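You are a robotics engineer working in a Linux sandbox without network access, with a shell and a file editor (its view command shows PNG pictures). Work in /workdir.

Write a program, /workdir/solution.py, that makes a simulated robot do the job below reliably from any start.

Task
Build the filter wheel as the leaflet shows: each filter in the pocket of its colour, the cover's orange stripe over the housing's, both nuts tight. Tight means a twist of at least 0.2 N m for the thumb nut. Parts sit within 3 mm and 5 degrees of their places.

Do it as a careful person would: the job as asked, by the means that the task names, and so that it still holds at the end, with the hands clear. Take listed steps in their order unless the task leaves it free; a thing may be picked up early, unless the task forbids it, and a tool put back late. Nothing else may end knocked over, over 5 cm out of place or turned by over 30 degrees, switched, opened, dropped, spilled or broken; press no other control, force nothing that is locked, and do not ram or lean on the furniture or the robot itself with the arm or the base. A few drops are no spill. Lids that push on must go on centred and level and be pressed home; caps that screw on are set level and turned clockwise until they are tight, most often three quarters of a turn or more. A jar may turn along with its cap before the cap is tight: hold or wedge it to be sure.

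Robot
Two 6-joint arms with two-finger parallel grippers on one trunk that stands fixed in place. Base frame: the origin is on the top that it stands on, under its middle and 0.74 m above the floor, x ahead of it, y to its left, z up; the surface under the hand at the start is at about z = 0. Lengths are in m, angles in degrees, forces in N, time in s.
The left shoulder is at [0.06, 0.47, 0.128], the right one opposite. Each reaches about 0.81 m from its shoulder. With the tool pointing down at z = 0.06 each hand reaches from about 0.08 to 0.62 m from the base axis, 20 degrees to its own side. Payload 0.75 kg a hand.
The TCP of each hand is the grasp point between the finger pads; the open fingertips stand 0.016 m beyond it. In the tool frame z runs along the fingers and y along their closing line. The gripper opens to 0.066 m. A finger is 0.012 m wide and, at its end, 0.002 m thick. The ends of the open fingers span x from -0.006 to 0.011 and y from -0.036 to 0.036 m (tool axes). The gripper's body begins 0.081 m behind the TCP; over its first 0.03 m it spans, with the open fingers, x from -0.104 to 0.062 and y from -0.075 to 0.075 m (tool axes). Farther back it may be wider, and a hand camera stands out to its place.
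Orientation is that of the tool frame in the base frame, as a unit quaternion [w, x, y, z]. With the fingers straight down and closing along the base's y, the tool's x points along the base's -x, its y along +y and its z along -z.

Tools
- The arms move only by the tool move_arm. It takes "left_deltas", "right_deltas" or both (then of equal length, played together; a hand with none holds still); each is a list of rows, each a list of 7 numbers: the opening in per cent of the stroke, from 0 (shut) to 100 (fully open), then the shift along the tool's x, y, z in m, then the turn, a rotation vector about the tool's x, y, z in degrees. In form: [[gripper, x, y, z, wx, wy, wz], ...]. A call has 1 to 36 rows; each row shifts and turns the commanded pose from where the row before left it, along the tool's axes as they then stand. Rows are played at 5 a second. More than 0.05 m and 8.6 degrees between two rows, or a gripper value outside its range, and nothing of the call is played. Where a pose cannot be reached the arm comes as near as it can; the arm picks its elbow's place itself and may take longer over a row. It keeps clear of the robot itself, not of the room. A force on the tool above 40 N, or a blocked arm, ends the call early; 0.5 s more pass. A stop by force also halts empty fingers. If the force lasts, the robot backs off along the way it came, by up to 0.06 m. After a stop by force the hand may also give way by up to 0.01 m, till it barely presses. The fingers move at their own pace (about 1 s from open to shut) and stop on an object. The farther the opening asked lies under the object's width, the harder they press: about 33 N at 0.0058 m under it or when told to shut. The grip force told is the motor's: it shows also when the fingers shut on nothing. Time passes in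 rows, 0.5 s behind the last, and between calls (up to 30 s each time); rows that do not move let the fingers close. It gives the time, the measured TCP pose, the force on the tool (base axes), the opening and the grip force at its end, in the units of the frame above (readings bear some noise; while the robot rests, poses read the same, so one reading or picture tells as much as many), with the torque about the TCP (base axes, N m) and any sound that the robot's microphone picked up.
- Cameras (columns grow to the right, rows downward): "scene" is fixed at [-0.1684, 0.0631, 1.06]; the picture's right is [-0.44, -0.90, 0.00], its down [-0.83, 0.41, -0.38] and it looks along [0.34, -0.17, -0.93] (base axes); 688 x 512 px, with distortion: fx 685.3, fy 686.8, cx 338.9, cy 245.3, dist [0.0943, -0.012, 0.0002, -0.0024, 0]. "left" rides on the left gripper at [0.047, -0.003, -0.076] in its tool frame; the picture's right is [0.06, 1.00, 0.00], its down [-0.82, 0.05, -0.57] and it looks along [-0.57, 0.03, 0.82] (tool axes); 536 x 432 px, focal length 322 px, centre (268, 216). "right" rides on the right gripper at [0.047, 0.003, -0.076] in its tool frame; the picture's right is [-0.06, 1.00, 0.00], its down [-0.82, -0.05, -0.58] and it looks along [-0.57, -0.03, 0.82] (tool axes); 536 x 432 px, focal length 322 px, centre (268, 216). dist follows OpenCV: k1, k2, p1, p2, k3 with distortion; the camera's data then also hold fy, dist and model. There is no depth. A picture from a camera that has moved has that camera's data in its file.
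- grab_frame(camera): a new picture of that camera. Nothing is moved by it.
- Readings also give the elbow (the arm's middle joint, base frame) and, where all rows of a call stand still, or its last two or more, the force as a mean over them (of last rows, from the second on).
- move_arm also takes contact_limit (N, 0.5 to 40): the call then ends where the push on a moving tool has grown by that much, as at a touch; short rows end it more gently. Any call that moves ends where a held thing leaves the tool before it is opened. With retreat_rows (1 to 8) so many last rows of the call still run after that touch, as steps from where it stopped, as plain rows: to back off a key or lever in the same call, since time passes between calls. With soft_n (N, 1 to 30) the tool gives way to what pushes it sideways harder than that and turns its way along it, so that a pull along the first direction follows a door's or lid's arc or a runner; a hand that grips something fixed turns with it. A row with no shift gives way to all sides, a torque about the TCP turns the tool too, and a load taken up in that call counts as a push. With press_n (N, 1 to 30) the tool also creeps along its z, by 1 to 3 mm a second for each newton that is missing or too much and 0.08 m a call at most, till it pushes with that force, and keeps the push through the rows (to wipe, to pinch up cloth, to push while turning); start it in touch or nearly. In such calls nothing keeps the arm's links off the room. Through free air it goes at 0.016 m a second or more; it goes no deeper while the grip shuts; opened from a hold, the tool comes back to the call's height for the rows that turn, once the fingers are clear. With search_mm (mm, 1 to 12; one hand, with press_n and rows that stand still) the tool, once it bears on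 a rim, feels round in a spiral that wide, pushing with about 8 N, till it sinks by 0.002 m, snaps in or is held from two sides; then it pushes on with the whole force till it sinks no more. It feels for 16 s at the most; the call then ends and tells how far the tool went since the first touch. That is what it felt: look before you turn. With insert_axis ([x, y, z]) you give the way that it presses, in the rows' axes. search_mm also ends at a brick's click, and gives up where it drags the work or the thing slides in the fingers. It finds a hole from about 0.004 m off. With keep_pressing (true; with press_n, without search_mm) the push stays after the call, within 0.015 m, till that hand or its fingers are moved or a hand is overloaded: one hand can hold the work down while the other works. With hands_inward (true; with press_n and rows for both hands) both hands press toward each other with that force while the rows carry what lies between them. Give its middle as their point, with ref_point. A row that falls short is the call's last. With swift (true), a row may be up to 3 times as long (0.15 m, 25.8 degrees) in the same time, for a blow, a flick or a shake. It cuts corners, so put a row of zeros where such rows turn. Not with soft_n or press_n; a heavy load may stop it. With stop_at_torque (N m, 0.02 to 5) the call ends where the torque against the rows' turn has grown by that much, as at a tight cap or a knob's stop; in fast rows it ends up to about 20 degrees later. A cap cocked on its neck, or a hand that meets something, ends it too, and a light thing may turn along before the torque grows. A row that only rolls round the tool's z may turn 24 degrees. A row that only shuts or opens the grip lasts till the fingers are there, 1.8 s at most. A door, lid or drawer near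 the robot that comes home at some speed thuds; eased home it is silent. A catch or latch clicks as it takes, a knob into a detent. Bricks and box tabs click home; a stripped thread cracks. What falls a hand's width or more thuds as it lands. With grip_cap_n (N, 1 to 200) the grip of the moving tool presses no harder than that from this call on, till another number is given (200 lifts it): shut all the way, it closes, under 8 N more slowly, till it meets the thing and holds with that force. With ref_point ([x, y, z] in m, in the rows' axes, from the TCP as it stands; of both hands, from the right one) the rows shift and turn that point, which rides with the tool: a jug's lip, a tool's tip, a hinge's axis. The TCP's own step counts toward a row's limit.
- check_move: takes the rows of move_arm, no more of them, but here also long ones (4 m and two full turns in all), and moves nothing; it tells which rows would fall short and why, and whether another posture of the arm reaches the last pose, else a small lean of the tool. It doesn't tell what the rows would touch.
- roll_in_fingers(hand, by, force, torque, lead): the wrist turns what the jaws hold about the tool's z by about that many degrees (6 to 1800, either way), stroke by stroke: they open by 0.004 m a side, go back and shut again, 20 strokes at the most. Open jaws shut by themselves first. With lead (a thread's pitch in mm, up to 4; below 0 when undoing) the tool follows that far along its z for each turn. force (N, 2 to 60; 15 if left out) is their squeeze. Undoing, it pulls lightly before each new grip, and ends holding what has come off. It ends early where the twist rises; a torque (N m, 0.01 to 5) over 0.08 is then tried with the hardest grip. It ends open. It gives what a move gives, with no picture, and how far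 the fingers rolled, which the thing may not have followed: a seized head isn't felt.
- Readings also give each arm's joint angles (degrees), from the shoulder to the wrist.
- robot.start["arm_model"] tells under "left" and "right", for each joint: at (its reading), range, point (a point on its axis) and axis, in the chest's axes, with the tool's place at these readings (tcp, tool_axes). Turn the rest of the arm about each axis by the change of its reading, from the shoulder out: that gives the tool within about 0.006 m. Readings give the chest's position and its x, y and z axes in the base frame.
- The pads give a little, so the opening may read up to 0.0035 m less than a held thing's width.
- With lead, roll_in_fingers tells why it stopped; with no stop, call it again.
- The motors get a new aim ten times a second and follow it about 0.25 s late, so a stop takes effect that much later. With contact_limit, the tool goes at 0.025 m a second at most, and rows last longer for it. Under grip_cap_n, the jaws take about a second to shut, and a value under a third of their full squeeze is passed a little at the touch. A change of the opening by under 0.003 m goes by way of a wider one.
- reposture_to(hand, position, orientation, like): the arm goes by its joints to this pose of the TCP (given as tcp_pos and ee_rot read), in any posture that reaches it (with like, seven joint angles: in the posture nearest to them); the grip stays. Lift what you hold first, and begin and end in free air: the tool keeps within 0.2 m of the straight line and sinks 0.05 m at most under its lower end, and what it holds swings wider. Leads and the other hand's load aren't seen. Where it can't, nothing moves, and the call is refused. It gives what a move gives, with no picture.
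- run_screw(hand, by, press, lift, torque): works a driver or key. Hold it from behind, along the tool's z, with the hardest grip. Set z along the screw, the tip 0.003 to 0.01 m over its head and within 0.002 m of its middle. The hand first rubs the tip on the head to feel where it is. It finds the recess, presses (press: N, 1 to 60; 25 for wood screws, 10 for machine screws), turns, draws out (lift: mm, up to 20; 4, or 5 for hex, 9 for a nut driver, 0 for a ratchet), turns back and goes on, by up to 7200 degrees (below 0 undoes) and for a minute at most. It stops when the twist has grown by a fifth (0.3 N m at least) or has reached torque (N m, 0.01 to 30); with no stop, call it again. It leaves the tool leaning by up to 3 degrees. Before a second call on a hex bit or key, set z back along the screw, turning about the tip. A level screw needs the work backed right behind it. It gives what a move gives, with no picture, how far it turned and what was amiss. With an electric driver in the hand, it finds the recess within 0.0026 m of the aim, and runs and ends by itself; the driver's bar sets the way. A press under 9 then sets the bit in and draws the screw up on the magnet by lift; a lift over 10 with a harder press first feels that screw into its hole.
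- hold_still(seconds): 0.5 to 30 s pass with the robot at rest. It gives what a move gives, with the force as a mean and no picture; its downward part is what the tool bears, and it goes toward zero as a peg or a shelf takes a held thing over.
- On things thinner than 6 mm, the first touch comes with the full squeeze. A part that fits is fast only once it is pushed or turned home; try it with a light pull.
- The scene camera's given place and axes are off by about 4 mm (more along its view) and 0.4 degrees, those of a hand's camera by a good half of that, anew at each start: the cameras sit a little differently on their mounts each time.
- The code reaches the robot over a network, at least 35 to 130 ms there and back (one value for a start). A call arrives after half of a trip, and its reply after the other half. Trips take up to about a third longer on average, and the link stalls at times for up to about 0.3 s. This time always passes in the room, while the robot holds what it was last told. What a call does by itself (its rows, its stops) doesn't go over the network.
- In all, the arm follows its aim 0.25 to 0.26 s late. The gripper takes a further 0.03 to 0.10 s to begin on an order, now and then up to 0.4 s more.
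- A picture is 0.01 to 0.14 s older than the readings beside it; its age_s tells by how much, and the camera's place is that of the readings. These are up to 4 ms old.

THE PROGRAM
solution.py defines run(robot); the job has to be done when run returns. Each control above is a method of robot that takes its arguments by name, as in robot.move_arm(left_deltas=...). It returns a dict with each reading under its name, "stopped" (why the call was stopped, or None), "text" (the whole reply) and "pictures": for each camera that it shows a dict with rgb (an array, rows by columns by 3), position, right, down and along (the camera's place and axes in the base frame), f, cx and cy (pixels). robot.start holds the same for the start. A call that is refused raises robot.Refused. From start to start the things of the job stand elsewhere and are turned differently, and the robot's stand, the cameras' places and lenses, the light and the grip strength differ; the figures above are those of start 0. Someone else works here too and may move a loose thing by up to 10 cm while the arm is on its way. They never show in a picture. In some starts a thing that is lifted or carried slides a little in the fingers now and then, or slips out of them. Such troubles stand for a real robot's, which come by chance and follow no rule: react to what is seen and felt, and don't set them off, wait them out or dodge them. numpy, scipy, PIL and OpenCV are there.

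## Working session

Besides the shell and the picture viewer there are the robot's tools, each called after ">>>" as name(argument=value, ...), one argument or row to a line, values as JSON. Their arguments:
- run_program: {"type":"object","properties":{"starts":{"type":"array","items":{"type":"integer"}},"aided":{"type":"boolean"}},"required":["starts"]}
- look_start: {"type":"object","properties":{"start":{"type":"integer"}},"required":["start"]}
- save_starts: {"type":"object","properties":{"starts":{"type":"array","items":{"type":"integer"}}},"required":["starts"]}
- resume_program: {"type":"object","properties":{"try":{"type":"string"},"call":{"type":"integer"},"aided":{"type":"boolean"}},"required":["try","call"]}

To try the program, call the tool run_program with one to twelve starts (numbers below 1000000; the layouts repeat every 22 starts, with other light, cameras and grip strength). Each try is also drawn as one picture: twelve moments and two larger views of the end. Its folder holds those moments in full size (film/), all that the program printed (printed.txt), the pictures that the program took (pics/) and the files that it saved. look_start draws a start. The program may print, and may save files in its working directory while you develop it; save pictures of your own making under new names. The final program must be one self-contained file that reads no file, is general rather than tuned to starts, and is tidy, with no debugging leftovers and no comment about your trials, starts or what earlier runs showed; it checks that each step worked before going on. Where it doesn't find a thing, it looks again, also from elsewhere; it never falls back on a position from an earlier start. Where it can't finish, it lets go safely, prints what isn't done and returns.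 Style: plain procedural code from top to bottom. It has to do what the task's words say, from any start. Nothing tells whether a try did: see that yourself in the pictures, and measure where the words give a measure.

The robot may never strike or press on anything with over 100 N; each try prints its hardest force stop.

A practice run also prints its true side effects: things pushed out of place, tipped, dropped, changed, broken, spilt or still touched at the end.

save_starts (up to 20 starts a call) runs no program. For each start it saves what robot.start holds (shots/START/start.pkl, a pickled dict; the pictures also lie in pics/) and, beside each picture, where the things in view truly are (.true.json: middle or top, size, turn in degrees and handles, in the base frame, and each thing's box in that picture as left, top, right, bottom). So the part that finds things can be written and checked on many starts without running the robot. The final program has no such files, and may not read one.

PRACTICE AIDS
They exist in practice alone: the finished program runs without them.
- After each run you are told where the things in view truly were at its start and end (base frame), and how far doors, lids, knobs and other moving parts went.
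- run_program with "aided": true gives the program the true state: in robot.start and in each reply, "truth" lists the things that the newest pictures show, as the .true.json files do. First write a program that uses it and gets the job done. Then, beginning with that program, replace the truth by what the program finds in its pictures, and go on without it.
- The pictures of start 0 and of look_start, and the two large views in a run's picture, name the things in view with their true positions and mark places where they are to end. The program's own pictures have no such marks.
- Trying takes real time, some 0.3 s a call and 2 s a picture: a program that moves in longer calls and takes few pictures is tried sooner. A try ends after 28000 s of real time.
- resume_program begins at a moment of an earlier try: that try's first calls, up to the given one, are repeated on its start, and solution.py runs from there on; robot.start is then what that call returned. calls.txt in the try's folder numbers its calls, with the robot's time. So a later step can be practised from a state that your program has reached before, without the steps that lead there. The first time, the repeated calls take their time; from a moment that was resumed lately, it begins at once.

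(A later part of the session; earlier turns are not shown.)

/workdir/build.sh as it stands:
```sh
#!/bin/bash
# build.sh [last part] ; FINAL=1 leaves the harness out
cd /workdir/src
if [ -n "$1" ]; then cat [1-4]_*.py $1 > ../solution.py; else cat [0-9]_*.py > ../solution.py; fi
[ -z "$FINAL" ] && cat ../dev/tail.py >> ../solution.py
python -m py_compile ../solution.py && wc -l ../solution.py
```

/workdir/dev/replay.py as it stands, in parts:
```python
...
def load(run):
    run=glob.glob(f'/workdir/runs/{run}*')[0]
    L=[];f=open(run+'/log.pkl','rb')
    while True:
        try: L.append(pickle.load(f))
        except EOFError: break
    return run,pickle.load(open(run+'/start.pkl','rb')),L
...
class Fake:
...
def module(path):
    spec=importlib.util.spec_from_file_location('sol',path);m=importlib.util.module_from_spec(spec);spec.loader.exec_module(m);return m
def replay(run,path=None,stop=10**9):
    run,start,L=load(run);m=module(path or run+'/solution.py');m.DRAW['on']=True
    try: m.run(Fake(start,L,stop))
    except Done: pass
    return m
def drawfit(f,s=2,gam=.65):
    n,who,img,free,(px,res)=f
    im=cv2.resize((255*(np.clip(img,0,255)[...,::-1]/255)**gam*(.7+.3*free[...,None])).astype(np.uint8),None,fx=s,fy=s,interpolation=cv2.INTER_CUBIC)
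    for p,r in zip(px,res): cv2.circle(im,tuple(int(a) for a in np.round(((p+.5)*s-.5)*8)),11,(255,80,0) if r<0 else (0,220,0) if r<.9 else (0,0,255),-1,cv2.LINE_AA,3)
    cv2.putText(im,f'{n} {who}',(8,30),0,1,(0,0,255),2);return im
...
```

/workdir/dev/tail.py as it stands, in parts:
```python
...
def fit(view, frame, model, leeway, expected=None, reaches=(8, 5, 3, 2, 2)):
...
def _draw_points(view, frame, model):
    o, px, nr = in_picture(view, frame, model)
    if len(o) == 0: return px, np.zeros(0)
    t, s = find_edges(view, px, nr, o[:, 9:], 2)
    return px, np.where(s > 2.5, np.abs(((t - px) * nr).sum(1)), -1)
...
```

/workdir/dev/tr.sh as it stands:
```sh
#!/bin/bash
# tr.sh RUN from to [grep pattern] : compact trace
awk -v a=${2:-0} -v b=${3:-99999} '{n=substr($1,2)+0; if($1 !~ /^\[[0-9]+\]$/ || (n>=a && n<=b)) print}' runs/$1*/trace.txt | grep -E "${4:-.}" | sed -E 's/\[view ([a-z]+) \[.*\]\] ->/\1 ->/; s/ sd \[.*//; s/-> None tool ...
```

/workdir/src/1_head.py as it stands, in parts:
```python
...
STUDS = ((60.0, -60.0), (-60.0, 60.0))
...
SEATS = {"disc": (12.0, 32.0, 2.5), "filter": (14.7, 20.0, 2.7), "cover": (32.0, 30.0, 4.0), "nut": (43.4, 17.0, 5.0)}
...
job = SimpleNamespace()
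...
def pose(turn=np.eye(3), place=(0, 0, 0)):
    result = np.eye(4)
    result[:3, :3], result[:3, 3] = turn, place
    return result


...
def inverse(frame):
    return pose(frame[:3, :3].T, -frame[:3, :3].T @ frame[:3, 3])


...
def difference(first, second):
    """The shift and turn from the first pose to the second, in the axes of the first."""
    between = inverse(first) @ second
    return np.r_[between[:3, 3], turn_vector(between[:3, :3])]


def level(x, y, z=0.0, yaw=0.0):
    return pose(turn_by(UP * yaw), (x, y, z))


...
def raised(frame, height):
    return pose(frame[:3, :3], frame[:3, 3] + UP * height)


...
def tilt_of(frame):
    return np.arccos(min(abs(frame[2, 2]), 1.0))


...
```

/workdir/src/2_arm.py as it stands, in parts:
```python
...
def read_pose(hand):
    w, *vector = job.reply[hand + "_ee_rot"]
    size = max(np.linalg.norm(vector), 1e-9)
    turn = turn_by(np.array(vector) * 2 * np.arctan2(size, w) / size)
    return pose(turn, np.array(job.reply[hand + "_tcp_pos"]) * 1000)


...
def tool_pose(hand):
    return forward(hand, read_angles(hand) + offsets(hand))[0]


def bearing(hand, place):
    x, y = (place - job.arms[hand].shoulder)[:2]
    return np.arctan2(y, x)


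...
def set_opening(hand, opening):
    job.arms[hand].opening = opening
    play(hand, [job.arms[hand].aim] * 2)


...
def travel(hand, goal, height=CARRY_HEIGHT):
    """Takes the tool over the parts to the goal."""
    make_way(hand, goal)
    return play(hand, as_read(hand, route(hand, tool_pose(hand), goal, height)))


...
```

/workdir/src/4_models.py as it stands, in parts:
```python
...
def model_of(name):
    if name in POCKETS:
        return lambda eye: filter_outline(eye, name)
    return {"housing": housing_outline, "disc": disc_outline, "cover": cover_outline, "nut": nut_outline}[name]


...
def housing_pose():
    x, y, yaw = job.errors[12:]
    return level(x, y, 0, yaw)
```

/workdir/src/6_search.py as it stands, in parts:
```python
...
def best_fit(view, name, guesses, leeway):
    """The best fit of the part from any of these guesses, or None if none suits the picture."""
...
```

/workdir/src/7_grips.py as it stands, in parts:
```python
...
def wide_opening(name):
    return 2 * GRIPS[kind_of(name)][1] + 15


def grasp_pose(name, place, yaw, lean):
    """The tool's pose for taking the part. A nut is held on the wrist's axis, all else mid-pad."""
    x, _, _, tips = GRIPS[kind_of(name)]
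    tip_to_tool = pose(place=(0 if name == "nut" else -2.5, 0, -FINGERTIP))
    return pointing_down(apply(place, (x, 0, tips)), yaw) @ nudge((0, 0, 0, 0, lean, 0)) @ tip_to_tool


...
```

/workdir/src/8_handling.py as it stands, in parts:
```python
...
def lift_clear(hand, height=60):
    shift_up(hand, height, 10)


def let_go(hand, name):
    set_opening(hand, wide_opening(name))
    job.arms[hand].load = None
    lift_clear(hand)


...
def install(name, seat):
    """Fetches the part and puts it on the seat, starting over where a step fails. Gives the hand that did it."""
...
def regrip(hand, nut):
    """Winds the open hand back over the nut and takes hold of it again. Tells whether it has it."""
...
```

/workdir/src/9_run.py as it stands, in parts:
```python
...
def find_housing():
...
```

```bash
cd /workdir; W=200 dev/tr.sh 020_start1104 283 288 | cut -c1-200; sed -n 284,288p runs/020_start1104/calls.txt | cut -c1-150; cat > solution.py <<'E'
def run(robot):
    def nut(r):
        t=robot.grab_frame(camera='left')['truth']
        return [(n['yaw'],n['centre'][2]) for n in t if n['name']=='thumb nut' and n['centre'][2]>0.03]
    def roll(d,step,**o):
        n=int(abs(d)/step+0.5)
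        r=robot.move_arm(left_deltas=[[0,0,0,d/n/360/1000,0,0,d/n]]*n,**o)
        print('roll',d,o,'j',r['left_joint angles'][6],'T',r['left_torque'][2],'grip',r['left_finger_force'],r['left_opening'],'nut',nut(r),(r['stopped'] or '')[:40]);return r
    roll(100,10);roll(100,10)
    for i in range(22): roll(3,1.5)
    for t in (0.2,0.25,0.3):
        roll(-3,1.5);roll(-1.5,1.5);roll(24,1.5,stop_at_torque=t)
    r=robot.roll_in_fingers(hand='left',by=60,torque=0.25,lead=1,force=60);print(r['text'][-600:],r['stopped'],nut(r))
    r=robot.roll_in_fingers(hand='left',by=60,torque=0.4,lead=1,force=60);print(r['text'][-600:],r['stopped'],nut(r))
E
```

```text
[283] settle left True calls 1 goal [336.21 5.32 77.77] miss [-0.24 0.81 -0.26] [ 0.25 -0.18 -0.03]
[284] shift_up [left -18.26] -> True tool<335.1 5.0 61.4 y95.8 t0.3> op=40.8 F=[0.4, -1.6, 2.7] Tz=0.0
[285] set_opening [left 0] tool<335.8 5.1 60.7 y95.9 t0.3> op=24.4 F=[2.7, -4.6, 7.7] Tz=0.04
[285] regrip [left <336.2 5.3 38.0 y-0.0 t0.0>] -> True tool<335.8 5.1 60.7 y95.9 t0.3> op=24.4 F=[2.7, -4.6, 7.7] Tz=0.04
[286] > move_arm stopped in row 24 (left hand): the torque grew by the amount asked; the commanded pose is now the measured one | clock: 571.4 / stopped in row 24 (left hand): the torque grew by the a
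[286] roll [left 280 10] -> False tool<336.1 6.1 59.1 y-137.8 t0.3> op=24.4 F=[2.4, -4.9, 0.7] Tz=-0.16
[287] roll [left 3 1.50] -> True tool<336.2 6.1 59.6 y-138.2 t0.3> op=24.6 F=[-1.8, 1.3, -0.9] Tz=0.26
[288] roll [left 3 1.50] -> True tool<336.4 6.3 59.6 y-141.0 t0.3> op=24.6 F=[2.6, -3.1, 1.6] Tz=0.29
284 564.1 s move_arm
285 565.5 s move_arm
286 571.4 s move_arm
287 572.4 s move_arm
288 573.5 s move_arm
```

>>> resume_program(
  try="020_start1104",
  call=285,
  aided=true,
)

```text
start 1104: the program ran to its end; ended at 624 s after 70 calls; force stops 0; side effects: none; picture: runs/021_start1104/film.png
truly, at the start (base frame, m): filter disc middle [0.215, 0.21, 0.012], turned -46.0 degrees; red filter middle [0.336, 0.243, 0.009], turned -86.0 degrees; yellow filter middle [0.104, 0.037, 0.009], turned 18.0 degrees; green filter middle [0.205, 0.417, 0.009], turned -114.0 degrees; blue filter middle [0.182, -0.16, 0.009], turned 119.0 degrees; purple filter middle [0.247, 0.355, 0.009], turned 43.0 degrees; clear cover middle [0.37, -0.203, 0.011], turned -91.0 degrees; thumb nut middle [0.379, 0.36, 0.008], turned 115.0 degrees; thumb nut middle [0.421, 0.29, 0.008], turned 138.0 degrees; leaflet middle [0.621, 0.154, 0.133], turned -105.0 degrees
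truly, at the end (base frame, m): filter disc middle [0.275, 0.07, 0.023], turned -88.0 degrees; red filter middle [0.317, 0.071, 0.022], turned -44.0 degrees; yellow filter middle [0.289, 0.031, 0.024], turned 29.0 degrees; green filter middle [0.242, 0.045, 0.024], turned 123.0 degrees; blue filter middle [0.24, 0.093, 0.023], turned 164.0 degrees; purple filter middle [0.287, 0.111, 0.024], turned 151.0 degrees; clear cover middle [0.276, 0.07, 0.045], turned -90.0 degrees; thumb nut middle [0.335, 0.01, 0.046], turned -155.0 degrees; thumb nut middle [0.421, 0.29, 0.008], turned 138.0 degrees; leaflet middle [0.621, 0.154, 0.133], turned -105.0 degrees
)] 
roll 3 {} j 23.5 T 0.03 grip 18.2 0.0 nut [(-155.0, 0.046)] 
roll 3 {} j 20.6 T 0.04 grip 17.8 0.0 nut [(-155.0, 0.046)] 
roll 3 {} j 17.5 T 0.04 grip 17.6 0.0 nut [(-155.0, 0.046)] 
roll 3 {} j 14.4 T 0.01 grip 17.9 0.0 nut [(-155.0, 0.046)] 
roll 3 {} j 11.3 T 0.03 grip 17.9 0.0 nut [(-155.0, 0.046)] 
roll 3 {} j 8.7 T 0.01 grip 17.6 0.0 nut [(-155.0, 0.046)] 
roll 3 {} j 5.5 T -0.01 grip 17.9 0.0 nut [(-155.0, 0.046)] 
roll 3 {} j 2.4 T -0.01 grip 17.8 0.0 nut [(-155.0, 0.046)] 
roll 3 {} j -0.7 T 0.06 grip 17.8 0.0 nut [(-155.0, 0.046)] 
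roll -3 {} j 2.1 T -0.01 grip 18.0 0.0 nut [(-155.0, 0.046)] 
roll -1.5 {} j 3.4 T -0.03 grip 17.7 0.0 nut [(-155.0, 0.046)] 
roll 24 {'stop_at_torque': 0.2} j -20.0 T 0.03 grip 17.5 0.0 nut [(-155.0, 0.046)] 
roll -3 {} j -17.7 T -0.08 grip 17.4 0.0 nut [(-155.0, 0.046)] 
roll -1.5 {} j -16.0 T -0.01 grip 17.9 0.0 nut [(-155.0, 0.046)] 
roll 24 {'stop_at_torque': 0.25} j -39.4 T 0.02 grip 17.6 0.0 nut [(-155.0, 0.046)] 
roll -3 {} j -36.9 T -0.1 grip 17.9 0.0 nut [(-155.0, 0.046)] 
roll -1.5 {} j -35.6 T -0.04 grip 17.2 0.0 nut [(-155.0, 0.046)] 
roll 24 {'stop_at_torque': 0.3} j -58.9 T 0.02 grip 18.0 0.0 nut [(-155.0, 0.046)] 
ngles: [60.5, 41.0, 0.0, 57.7, -3.9, 80.6, -58.9]
left_elbow: [0.1805, 0.2577, 0.3137]
right_tcp_pos: [0.3244, -0.4358, 0.1904]
right_ee_rot: [-0.008, 0.011, 0.998, 0.066]
right_force: [1.1, 0.4, -0.7]
right_mean force: [0.07, -0.1, 0.01]
right_torque: [0.01, -0.01, 0.01]
right_opening: 0.0506
right_finger_force: 0.0
right_joint angles: [1.7, -16.8, 0.0, 115.2, 7.6, 82.3, 1.8]
right_elbow: [0.0294, -0.4711, 0.4293]
chest position: [-0.0001, -0.0002, 0.128]
chest axes: [[1.0, 0.0, 0.0], [0.0, 1.0, 0.0], [0.0, 0.0, 1.0]]
fingers rolled: 0.0
strokes: 0
stopped: the jaws are shut, and hold nothing the jaws are shut, and hold nothing [(-155.0, 0.046)]
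gles: [60.5, 41.0, 0.0, 57.7, -3.9, 80.6, -58.9]
left_elbow: [0.1805, 0.2577, 0.3137]
right_tcp_pos: [0.3244, -0.4358, 0.1904]
right_ee_rot: [-0.008, 0.011, 0.998, 0.066]
right_force: [-0.2, 0.3, 0.2]
right_mean force: [0.03, 0.16, -0.14]
right_torque: [-0.01, 0.0, -0.02]
right_opening: 0.0506
right_finger_force: 0.1
right_joint angles: [1.7, -16.8, 0.0, 115.2, 7.6, 82.3, 1.8]
right_elbow: [0.0294, -0.4711, 0.4293]
chest position: [-0.0001, -0.0002, 0.128]
chest axes: [[1.0, 0.0, 0.0], [0.0, 1.0, 0.0], [0.0, 0.0, 1.0]]
fingers rolled: 0.0
strokes: 0
stopped: the jaws are shut, and hold nothing the jaws are shut, and hold nothing [(-155.0, 0.046)]
```

```bash
cd /workdir; head -20 runs/021_start1104/printed.txt; ls runs/021_start1104/pics | head -5; head -3 runs/021_start1104/calls.txt
```

```text
roll 100 {} j 165.1 T -0.04 grip 17.1 0.0 nut [(-155.0, 0.046)] stopped in row 3 (left hand): the held t
roll 100 {} j 65.8 T 0.02 grip 17.4 0.0 nut [(-155.0, 0.046)] 
roll 3 {} j 62.8 T 0.02 grip 18.0 0.0 nut [(-155.0, 0.046)] 
roll 3 {} j 59.6 T 0.01 grip 18.0 0.0 nut [(-155.0, 0.046)] 
roll 3 {} j 56.4 T 0.04 grip 18.3 0.0 nut [(-155.0, 0.046)] 
roll 3 {} j 53.6 T 0.03 grip 17.8 0.0 nut [(-155.0, 0.046)] 
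roll 3 {} j 50.4 T 0.02 grip 17.0 0.0 nut [(-155.0, 0.046)] 
roll 3 {} j 47.6 T 0.04 grip 18.3 0.0 nut [(-155.0, 0.046)] 
roll 3 {} j 44.3 T 0.01 grip 18.2 0.0 nut [(-155.0, 0.046)] 
roll 3 {} j 41.1 T 0.02 grip 17.9 0.0 nut [(-155.0, 0.046)] 
roll 3 {} j 38.4 T 0.03 grip 17.6 0.0 nut [(-155.0, 0.046)] 
roll 3 {} j 35.5 T -0.02 grip 17.6 0.0 nut [(-155.0, 0.046)] 
roll 3 {} j 32.7 T 0.0 grip 17.9 0.0 nut [(-155.0, 0.046)] 
roll 3 {} j 29.3 T -0.02 grip 17.8 0.0 nut [(-155.0, 0.046)] 
roll 3 {} j 26.6 T 0.07 grip 17.7 0.0 nut [(-155.0, 0.046)] 
roll 3 {} j 23.5 T 0.03 grip 18.2 0.0 nut [(-155.0, 0.046)] 
roll 3 {} j 20.6 T 0.04 grip 17.8 0.0 nut [(-155.0, 0.046)] 
roll 3 {} j 17.5 T 0.04 grip 17.6 0.0 nut [(-155.0, 0.046)] 
roll 3 {} j 14.4 T 0.01 grip 17.9 0.0 nut [(-155.0, 0.046)] 
roll 3 {} j 11.3 T 0.03 grip 17.9 0.0 nut [(-155.0, 0.046)] 
332_left.json
332_left.png
334_left.json
334_left.png
336_left.json
1 3.5 s move_arm
2 3.6 s grab_frame
3 7.6 s move_arm
```

View /workdir/runs/021_start1104/film.png

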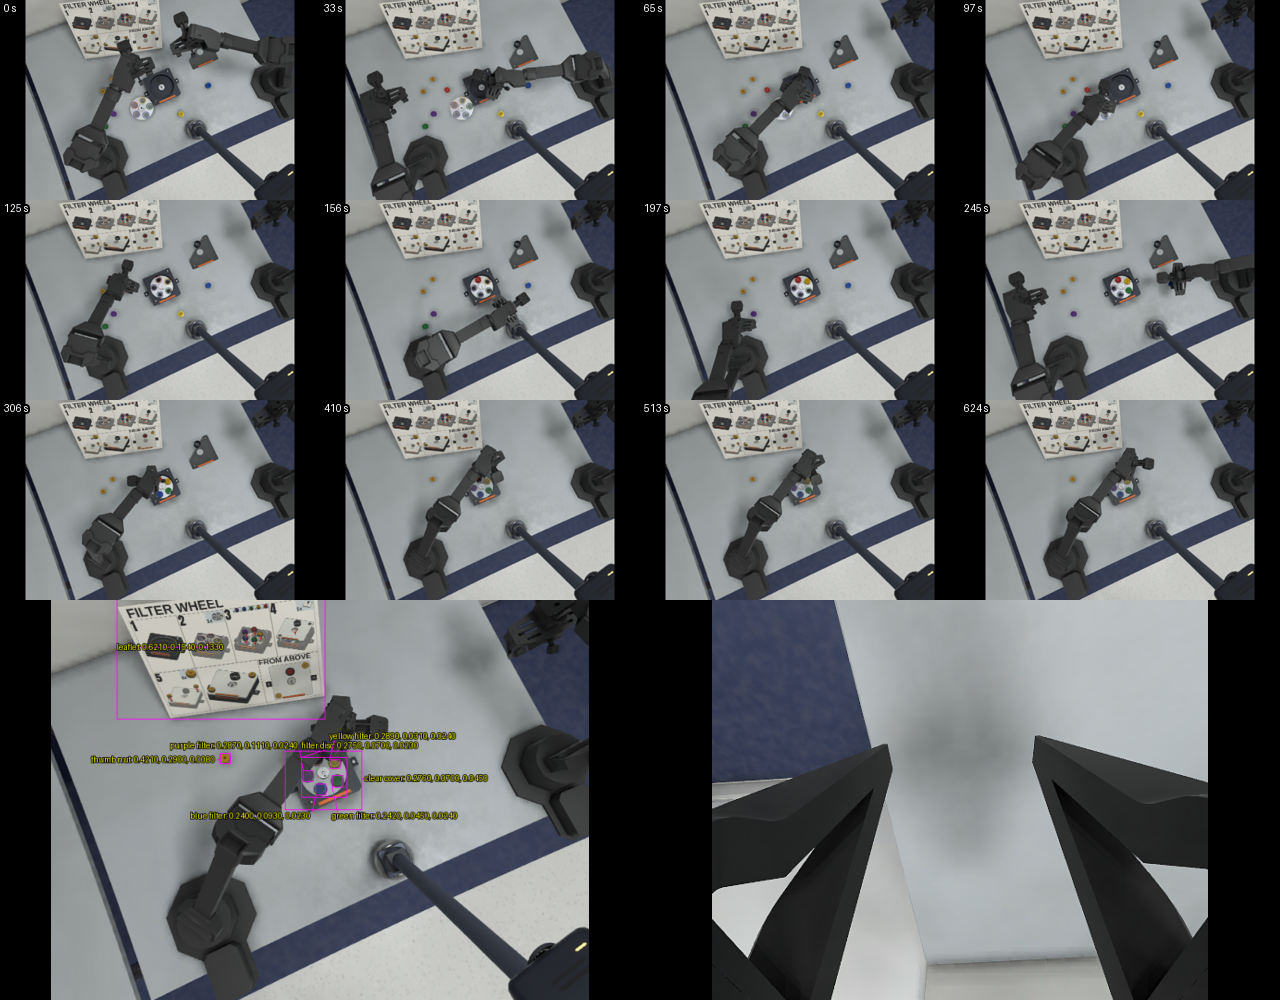

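```bash
cd /workdir; ./build.sh; cat >> solution.py <<'E'

def build():
    job.wanted = ["housing", "cover", "nut", "nut"]
    find_housing()
    install("cover", raised(housing_pose(), SEATS["cover"][0]))
    x, y = STUDS[1]
    stud = housing_pose() @ level(x, y, SEATS["nut"][0], np.arctan2(-y, -x))
    install("nut", stud); hand='left'; robot=job.robot
    travel(hand, raised(grasp_pose("nut", stud, bearing(hand, stud[:3,3]), 0), 45))
    def nut():
        t=robot.grab_frame(camera=hand)['truth']
        return [(n['yaw'],n['centre'][2]) for n in t if n['name']=='thumb nut' and n['centre'][2]>0.03]
    def rl(d,step,**o):
        n=int(abs(d)/step+0.5)
        r=job.reply=robot.move_arm(left_deltas=[[0,0,0,d/n/360/1000,0,0,d/n]]*n,**o)
        print('roll',d,o.get('stop_at_torque',''),'j',r['left_joint angles'][6],'T',r['left_torque'][2],'grip',r['left_finger_force'],nut(),(r['stopped'] or '')[:17]);return r
    for k in range(8):
        regrip(hand, level(*stud[:2, 3], 43.4-k*0.78))
        if k==7: break
        roll(hand, 280, 10, stop_at_torque=0.15)
        set_opening(hand, wide_opening("nut")); lift_clear(hand, 32)
    rl(190,10)
    for i in range(10):
        if rl(12,1.5,stop_at_torque=0.1)['stopped']: break
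    for i in range(10): rl(3,1.5)
    for t in (0.2,0.25,0.3):
        rl(-3,1.5);rl(24,1.5,stop_at_torque=t)
    for t in (0.25,0.4):
        r=job.reply=robot.roll_in_fingers(hand=hand,by=60,torque=t,lead=1,force=60);print(r['text'][r['text'].index('fingers rolled'):],nut())
    job.arms[hand].aim=read_pose(hand); let_go(hand,'nut')
E
```

```text
1406 ../solution.py
```

>>> run_program(
  starts=[1104,1107],
  aided=true,
)

```text
start 1104: the program ran to its end; ended at 403 s after 183 calls; force stops 0; side effects: none; picture: runs/022_start1104/film.png
truly, at the start (base frame, m): filter disc middle [0.215, 0.21, 0.012], turned -46.0 degrees; red filter middle [0.336, 0.243, 0.009], turned -86.0 degrees; yellow filter middle [0.104, 0.037, 0.009], turned 18.0 degrees; green filter middle [0.205, 0.417, 0.009], turned -114.0 degrees; blue filter middle [0.182, -0.16, 0.009], turned 119.0 degrees; purple filter middle [0.247, 0.355, 0.009], turned 43.0 degrees; clear cover middle [0.37, -0.203, 0.011], turned -91.0 degrees; thumb nut middle [0.379, 0.36, 0.008], turned 115.0 degrees; thumb nut middle [0.421, 0.29, 0.008], turned 138.0 degrees; leaflet middle [0.621, 0.154, 0.133], turned -105.0 degrees
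truly, at the end (base frame, m): filter disc middle [0.215, 0.21, 0.012], turned -46.0 degrees; red filter middle [0.336, 0.243, 0.009], turned -86.0 degrees; yellow filter middle [0.104, 0.037, 0.009], turned 18.0 degrees; green filter middle [0.205, 0.417, 0.009], turned -114.0 degrees; blue filter middle [0.182, -0.16, 0.009], turned 119.0 degrees; purple filter middle [0.247, 0.355, 0.009], turned 43.0 degrees; clear cover middle [0.274, 0.071, 0.043], turned -90.0 degrees; thumb nut middle [0.215, 0.13, 0.045], turned 65.0 degrees; thumb nut middle [0.421, 0.29, 0.008], turned 138.0 degrees; leaflet middle [0.621, 0.154, 0.133], turned -105.0 degrees
roll 190  j -33.0 T 0.15 grip 25.5 [(107.0, 0.045)] 
roll 12 0.1 j -45.0 T 0.02 grip 25.6 [(95.0, 0.045)] 
roll 12 0.1 j -56.8 T 0.09 grip 26.4 [(85.0, 0.045)] 
roll 12 0.1 j -68.3 T 0.14 grip 26.3 [(79.0, 0.045)] 
roll 12 0.1 j -79.0 T -0.09 grip 25.9 [(74.0, 0.045)] stopped in row 8 
roll 3  j -80.1 T 0.14 grip 26.2 [(74.0, 0.045)] 
roll 3  j -83.2 T 0.22 grip 26.5 [(73.0, 0.045)] 
roll 3  j -86.8 T 0.15 grip 25.9 [(73.0, 0.045)] 
roll 3  j -89.6 T 0.21 grip 26.1 [(73.0, 0.045)] 
roll 3  j -92.5 T 0.24 grip 26.3 [(73.0, 0.045)] 
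roll 3  j -95.2 T 0.25 grip 25.8 [(73.0, 0.045)] 
roll 3  j -98.6 T 0.14 grip 26.5 [(73.0, 0.045)] 
roll 3  j -100.5 T 0.3 grip 25.7 [(72.0, 0.045)] 
roll 3  j -103.2 T 0.39 grip 26.1 [(69.0, 0.045)] 
roll 3  j -107.0 T 0.28 grip 25.4 [(67.0, 0.045)] 
roll -3  j -107.0 T -0.22 grip 25.9 [(67.0, 0.045)] 
roll 24 0.2 j -114.4 T -0.03 grip 26.1 [(67.0, 0.045)] stopped in row 8 
roll -3  j -113.4 T -0.29 grip 25.9 [(67.0, 0.045)] 
roll 24 0.25 j -115.7 T -0.02 grip 26.1 [(67.0, 0.045)] stopped in row 5 
roll -3  j -114.8 T -0.38 grip 26.6 [(67.0, 0.045)] 
roll 24 0.3 j -117.8 T -0.12 grip 25.8 [(65.0, 0.045)] stopped in row 7 
fingers rolled: 4.0
strokes: 2
stopped: the twist at the wrist rose to the torque asked for [(69.0, 0.045)]
fingers rolled: 7.0
strokes: 1
stopped: the grip shut on nothing [(65.0, 0.045)]
The filter wheel is built.
calls 183 clock 402.9 cpu 13.6

start 1107: the program ran to its end; ended at 434 s after 189 calls; force stops 0; side effects: none; picture: runs/022_start1107/film.png
truly, at the start (base frame, m): filter disc middle [0.416, 0.085, 0.012], turned -76.0 degrees; red filter middle [0.087, -0.301, 0.009], turned 5.0 degrees; yellow filter middle [0.159, -0.167, 0.009], turned -87.0 degrees; green filter middle [0.297, 0.205, 0.009], turned -154.0 degrees; blue filter middle [0.271, -0.421, 0.009], turned 0.0 degrees; purple filter middle [0.173, 0.373, 0.009], turned -141.0 degrees; clear cover middle [0.323, -0.201, 0.011], turned -67.0 degrees; thumb nut middle [0.167, 0.031, 0.008], turned -110.0 degrees; thumb nut middle [0.387, 0.272, 0.008], turned 44.0 degrees; leaflet middle [0.625, -0.026, 0.133], turned -87.0 degrees
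truly, at the end (base frame, m): filter disc middle [0.416, 0.085, 0.012], turned -76.0 degrees; red filter middle [0.087, -0.301, 0.009], turned 5.0 degrees; yellow filter middle [0.159, -0.167, 0.009], turned -87.0 degrees; green filter middle [0.297, 0.205, 0.009], turned -154.0 degrees; blue filter middle [0.271, -0.421, 0.009], turned 0.0 degrees; purple filter middle [0.173, 0.373, 0.009], turned -141.0 degrees; clear cover middle [0.275, -0.029, 0.043], turned -90.0 degrees; thumb nut middle [0.167, 0.031, 0.008], turned -110.0 degrees; thumb nut middle [0.215, 0.03, 0.045], turned -6.0 degrees
roll 190  j -35.2 T -0.05 grip 31.1 [(49.0, 0.045)] 
roll 12 0.1 j -47.2 T 0.02 grip 31.3 [(37.0, 0.045)] 
roll 12 0.1 j -58.6 T 0.05 grip 31.2 [(25.0, 0.045)] 
roll 12 0.1 j -66.0 T -0.09 grip 31.3 [(18.0, 0.045)] stopped in row 6 
roll 3  j -67.0 T 0.2 grip 31.3 [(17.0, 0.045)] 
roll 3  j -69.6 T 0.27 grip 31.3 [(14.0, 0.045)] 
roll 3  j -72.7 T 0.26 grip 31.5 [(13.0, 0.045)] 
roll 3  j -76.1 T 0.19 grip 31.1 [(13.0, 0.045)] 
roll 3  j -79.0 T 0.19 grip 30.9 [(13.0, 0.045)] 
roll 3  j -82.2 T 0.2 grip 31.4 [(12.0, 0.045)] 
roll 3  j -84.7 T 0.28 grip 31.1 [(12.0, 0.045)] 
roll 3  j -87.4 T 0.3 grip 31.6 [(12.0, 0.045)] 
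roll 3  j -90.4 T 0.33 grip 30.7 [(11.0, 0.045)] 
roll 3  j -93.3 T 0.34 grip 31.1 [(9.0, 0.045)] 
roll -3  j -93.0 T -0.02 grip 31.5 [(9.0, 0.045)] 
roll 24 0.2 j -94.1 T -0.08 grip 30.8 [(9.0, 0.045)] stopped in row 4 
roll -3  j -91.4 T -0.16 grip 31.3 [(9.0, 0.045)] 
roll 24 0.25 j -112.6 T 0.21 grip 30.7 [(8.0, 0.045)] 
roll -3  j -112.6 T -0.15 grip 31.1 [(8.0, 0.045)] 
roll 24 0.3 j -116.3 T -0.05 grip 30.7 [(6.0, 0.045)] stopped in row 6 
fingers rolled: 5.0
strokes: 2
stopped: the twist at the wrist rose to the torque asked for [(3.0, 0.045)]
fingers rolled: 8.0
strokes: 2
stopped: the grip shut on nothing [(-6.0, 0.045)]
The filter wheel is built.
calls 189 clock 434.2 cpu 14.4
```

```bash
cd /workdir; cat > dev/grab.py <<'E'
"""grab.py RUN... : collects all best_fit calls of logged runs into dev/fits_RUN.pkl"""
import sys,pickle,numpy as np
sys.path.insert(0,'/workdir/dev')
import replay
from types import SimpleNamespace
def collect(run):
    path,start,L=replay.load(run);m=replay.module(path+'/solution.py');out=[]
    f=replay.Fake(start,L,10**9);b0=m.best_fit
    def b(view,name,guesses,leeway):
        r=b0(view,name,guesses,leeway);fr=sys._getframe(1);who=fr.f_code.co_name
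        v=dict(vars(view));v['image']=v['image'].astype(np.uint8)
        hand=[h for h in m.HANDS if h in L[f.n-1][2].get('pictures',{})]
        out.append(dict(n=f.n,who=who,view=v,name=name,guesses=guesses,leeway=leeway,res=None if r is None else vars(r),tool=m.tool_pose(hand[0]),hand=hand[0],truth=f.truth))
        return r
    m.best_fit=b
    try: m.run(f)
    except replay.Done: pass
    return out
if __name__=='__main__':
    for run in sys.argv[1:]:
        o=collect(run);pickle.dump(o,open(f'/workdir/dev/fits_{run}.pkl','wb'));print(run,len(o))
E
time python dev/grab.py 020_start1108 020_start1100; python dev/replay.py 020_start1108 154 161 164 >/dev/null; python - <<'E'
import sys,pickle,cv2,numpy as np
sys.path.insert(0,'/workdir/dev');import replay
from types import SimpleNamespace as NS
m=replay.module('/workdir/runs/020_start1108/solution.py')
ims=[]
for e in pickle.load(open('/workdir/dev/fits_020_start1108.pkl','rb')):
    if e['n'] in (154,161,164):
        v=NS(**e['view']);v.image=v.image.astype(np.float32)
        px,res=m._draw_points(v,e['res']['pose'],m.model_of(e['name']))
        im=replay.drawfit((e['n'],'',v.image,v.free,(px,res)),s=4);c=(px.mean(0)*4).astype(int)
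        ims.append(im[c[1]-260:c[1]+260,c[0]-280:c[0]+280]);print(e['n'],e['res']['count'],e['res']['share'],m.difference(e['tool'],e['res']['pose'])[:3],m.tilt_of(e['res']['pose'])/m.DEG)
cv2.imwrite('/workdir/view/a.png',np.hstack(ims))
E
```

```text
Not finished: a nut did not get tight. Not yet in place: nut.
calls 450 clock 861.2 cpu 41.3
020_start1108 65
Not finished: the nut would not go into its place. Not yet in place: nut, nut.
calls 1023 clock 1738.4 cpu 118.9
020_start1100 211
154 87 0.7981651376146789 [-1.22  0.19 25.66] 7.702914316243837
161 103 0.944954128440367 [ 1.86 -0.21 23.83] 7.39603663007374
164 94 0.8703703703703703 [ 2.05 -0.1  23.81] 1.08259471852312
real	1m59.564s
user	1m52.923s
sys	0m7.076s
```

View /workdir/view/a.png

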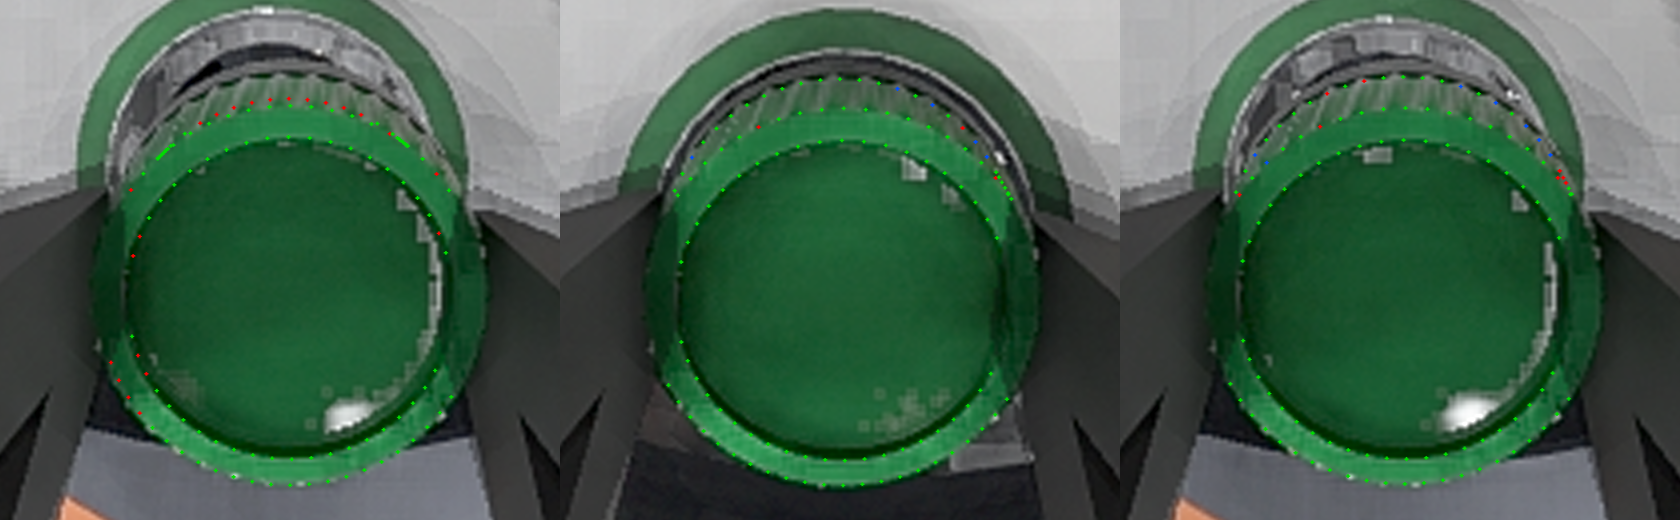

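```bash
cd /workdir; (python dev/grab.py 020_start1101 020_start1103 020_start1104 > /tmp/g1.txt &  python dev/grab.py 020_start1105 020_start1106 020_start1107 > /tmp/g2.txt; wait); cat > dev/h1.py <<'E'
import sys,pickle,glob,numpy as np
sys.path.insert(0,'/workdir/dev');import replay
from types import SimpleNamespace as NS
m=replay.module('/workdir/runs/020_start1108/solution.py');D=m.DEG
def desc(tool,f):
    if f is None: return 'None'.ljust(44)
    d=m.inverse(tool)@f.pose;z=d[:3,2]
    return f'{d[0,3]:6.1f}{d[1,3]:5.1f}{d[2,3]:5.1f} p{np.degrees(z[0]):5.1f} r{np.degrees(z[1]):5.1f} n{f.count:4d} s{f.share:.2f}'
for fn in sorted(glob.glob('/workdir/dev/fits_020*')):
    held=None;k=0
    for e in pickle.load(open(fn,'rb')):
        if e['who']!='check_load': held=None;k=0;continue
        k+=1
        if k>3 or e['n']>420: continue
        v=NS(**e['view']);v.image=v.image.astype(np.float32);tool=e['tool']
        if held is None: held=m.inverse(tool)@e['guesses'][0]
        g=tool@held
        a=m.best_fit(v,e['name'],[g],(3,3,0.3,3));b=m.best_fit(v,e['name'],[g],(3,3,4,3))
        c=m.fit(v,a.pose,m.model_of(e['name']),(3,3,4,3),reaches=(3,2,2)) if a else None
        def far(x,y): return x is None or y is None or np.linalg.norm(x.pose[:3,3]-y.pose[:3,3])>0.7
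        if far(a,b) or far(a,c) or far(b,c): print(fn[-8:-4],e['n'],e['name'][:6].ljust(6),f'p0{np.degrees(held[0,2]):5.1f}','|',desc(tool,a),'|',desc(tool,b),'|',desc(tool,c))
E
python dev/h1.py
```

```text
1100 254 nut    p0  7.9 |   -0.3  0.0 20.7 p  7.9 r -0.1 n  54 s0.69 |   -1.2 -0.0 21.4 p  9.8 r  0.3 n  58 s0.70 |   -1.1 -0.1 21.3 p  9.7 r  0.4 n  57 s0.70
1100 257 nut    p0  7.9 |    0.4  0.0 15.5 p  8.1 r -0.1 n  49 s0.64 |   -2.8  0.1 17.6 p 15.7 r  0.0 n  60 s0.70 |   -1.2  0.3 16.6 p 11.9 r -0.7 n  59 s0.77
1100 261 nut    p0  7.9 |    0.3  0.1 15.5 p  8.3 r -0.1 n  61 s0.82 |   -0.7 -0.1 16.2 p 10.9 r  0.8 n  66 s0.88 |   -0.6 -0.0 16.1 p 10.5 r  0.6 n  65 s0.87
1100 322 nut    p0  7.7 |   -0.2 -0.1 15.4 p  7.9 r  0.3 n  53 s0.71 |   -2.0 -0.1 16.8 p 11.9 r  0.5 n  57 s0.73 |   -1.2  0.0 16.2 p 10.2 r  0.1 n  56 s0.74
1100 325 nut    p0  7.7 |   -0.2 -0.0 15.4 p  7.9 r  0.3 n  50 s0.68 |   -1.7 -0.2 16.5 p 11.2 r  1.4 n  55 s0.71 |   -1.2 -0.2 16.2 p 10.2 r  1.4 n  57 s0.75
1100 382 nut    p0 15.0 |    1.2  0.2 16.2 p 15.3 r -0.3 n  64 s0.80 |    0.5  0.0 16.3 p 18.2 r  0.3 n  65 s0.90 |    0.7 -0.2 16.2 p 17.5 r  1.1 n  65 s0.83
1100 386 nut    p0 15.0 |    1.3  0.2 16.1 p 15.3 r -0.3 n  58 s0.72 |    0.6 -0.1 16.2 p 17.6 r  1.0 n  62 s0.83 |    0.8 -0.1 16.0 p 17.6 r  0.7 n  62 s0.81
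1106 255 nut    p0 20.7 |   -3.5  0.0 25.5 p 20.6 r -0.1 n  68 s0.97 |   -2.9  0.5 25.7 p 18.2 r -2.0 n  80 s0.98 |   -3.0  0.3 25.7 p 18.6 r -1.1 n  79 s0.98
1108 154 green  p0  8.1 |    2.0 -0.1 23.8 p  8.0 r  0.3 n  92 s0.85 |   -1.2  0.2 25.7 p 15.7 r -0.4 n  87 s0.80 |    2.0 -0.1 23.8 p  7.9 r  0.4 n  93 s0.86
1108 234 green  p0  7.7 |    2.0 -0.1 23.5 p  7.8 r  0.4 n  98 s0.92 |    1.1 -0.4 24.1 p  9.9 r  1.6 n  90 s0.81 |    1.8 -0.3 23.6 p  8.4 r  1.2 n  99 s0.91
1108 343 cover  p0 -0.3 |   -3.0 41.2 25.8 p -0.7 r  0.4 n  85 s0.85 |   -2.8 41.0 26.9 p -2.3 r  1.4 n  88 s0.90 |   -2.9 41.0 26.9 p -2.3 r  1.4 n  87 s0.88
```

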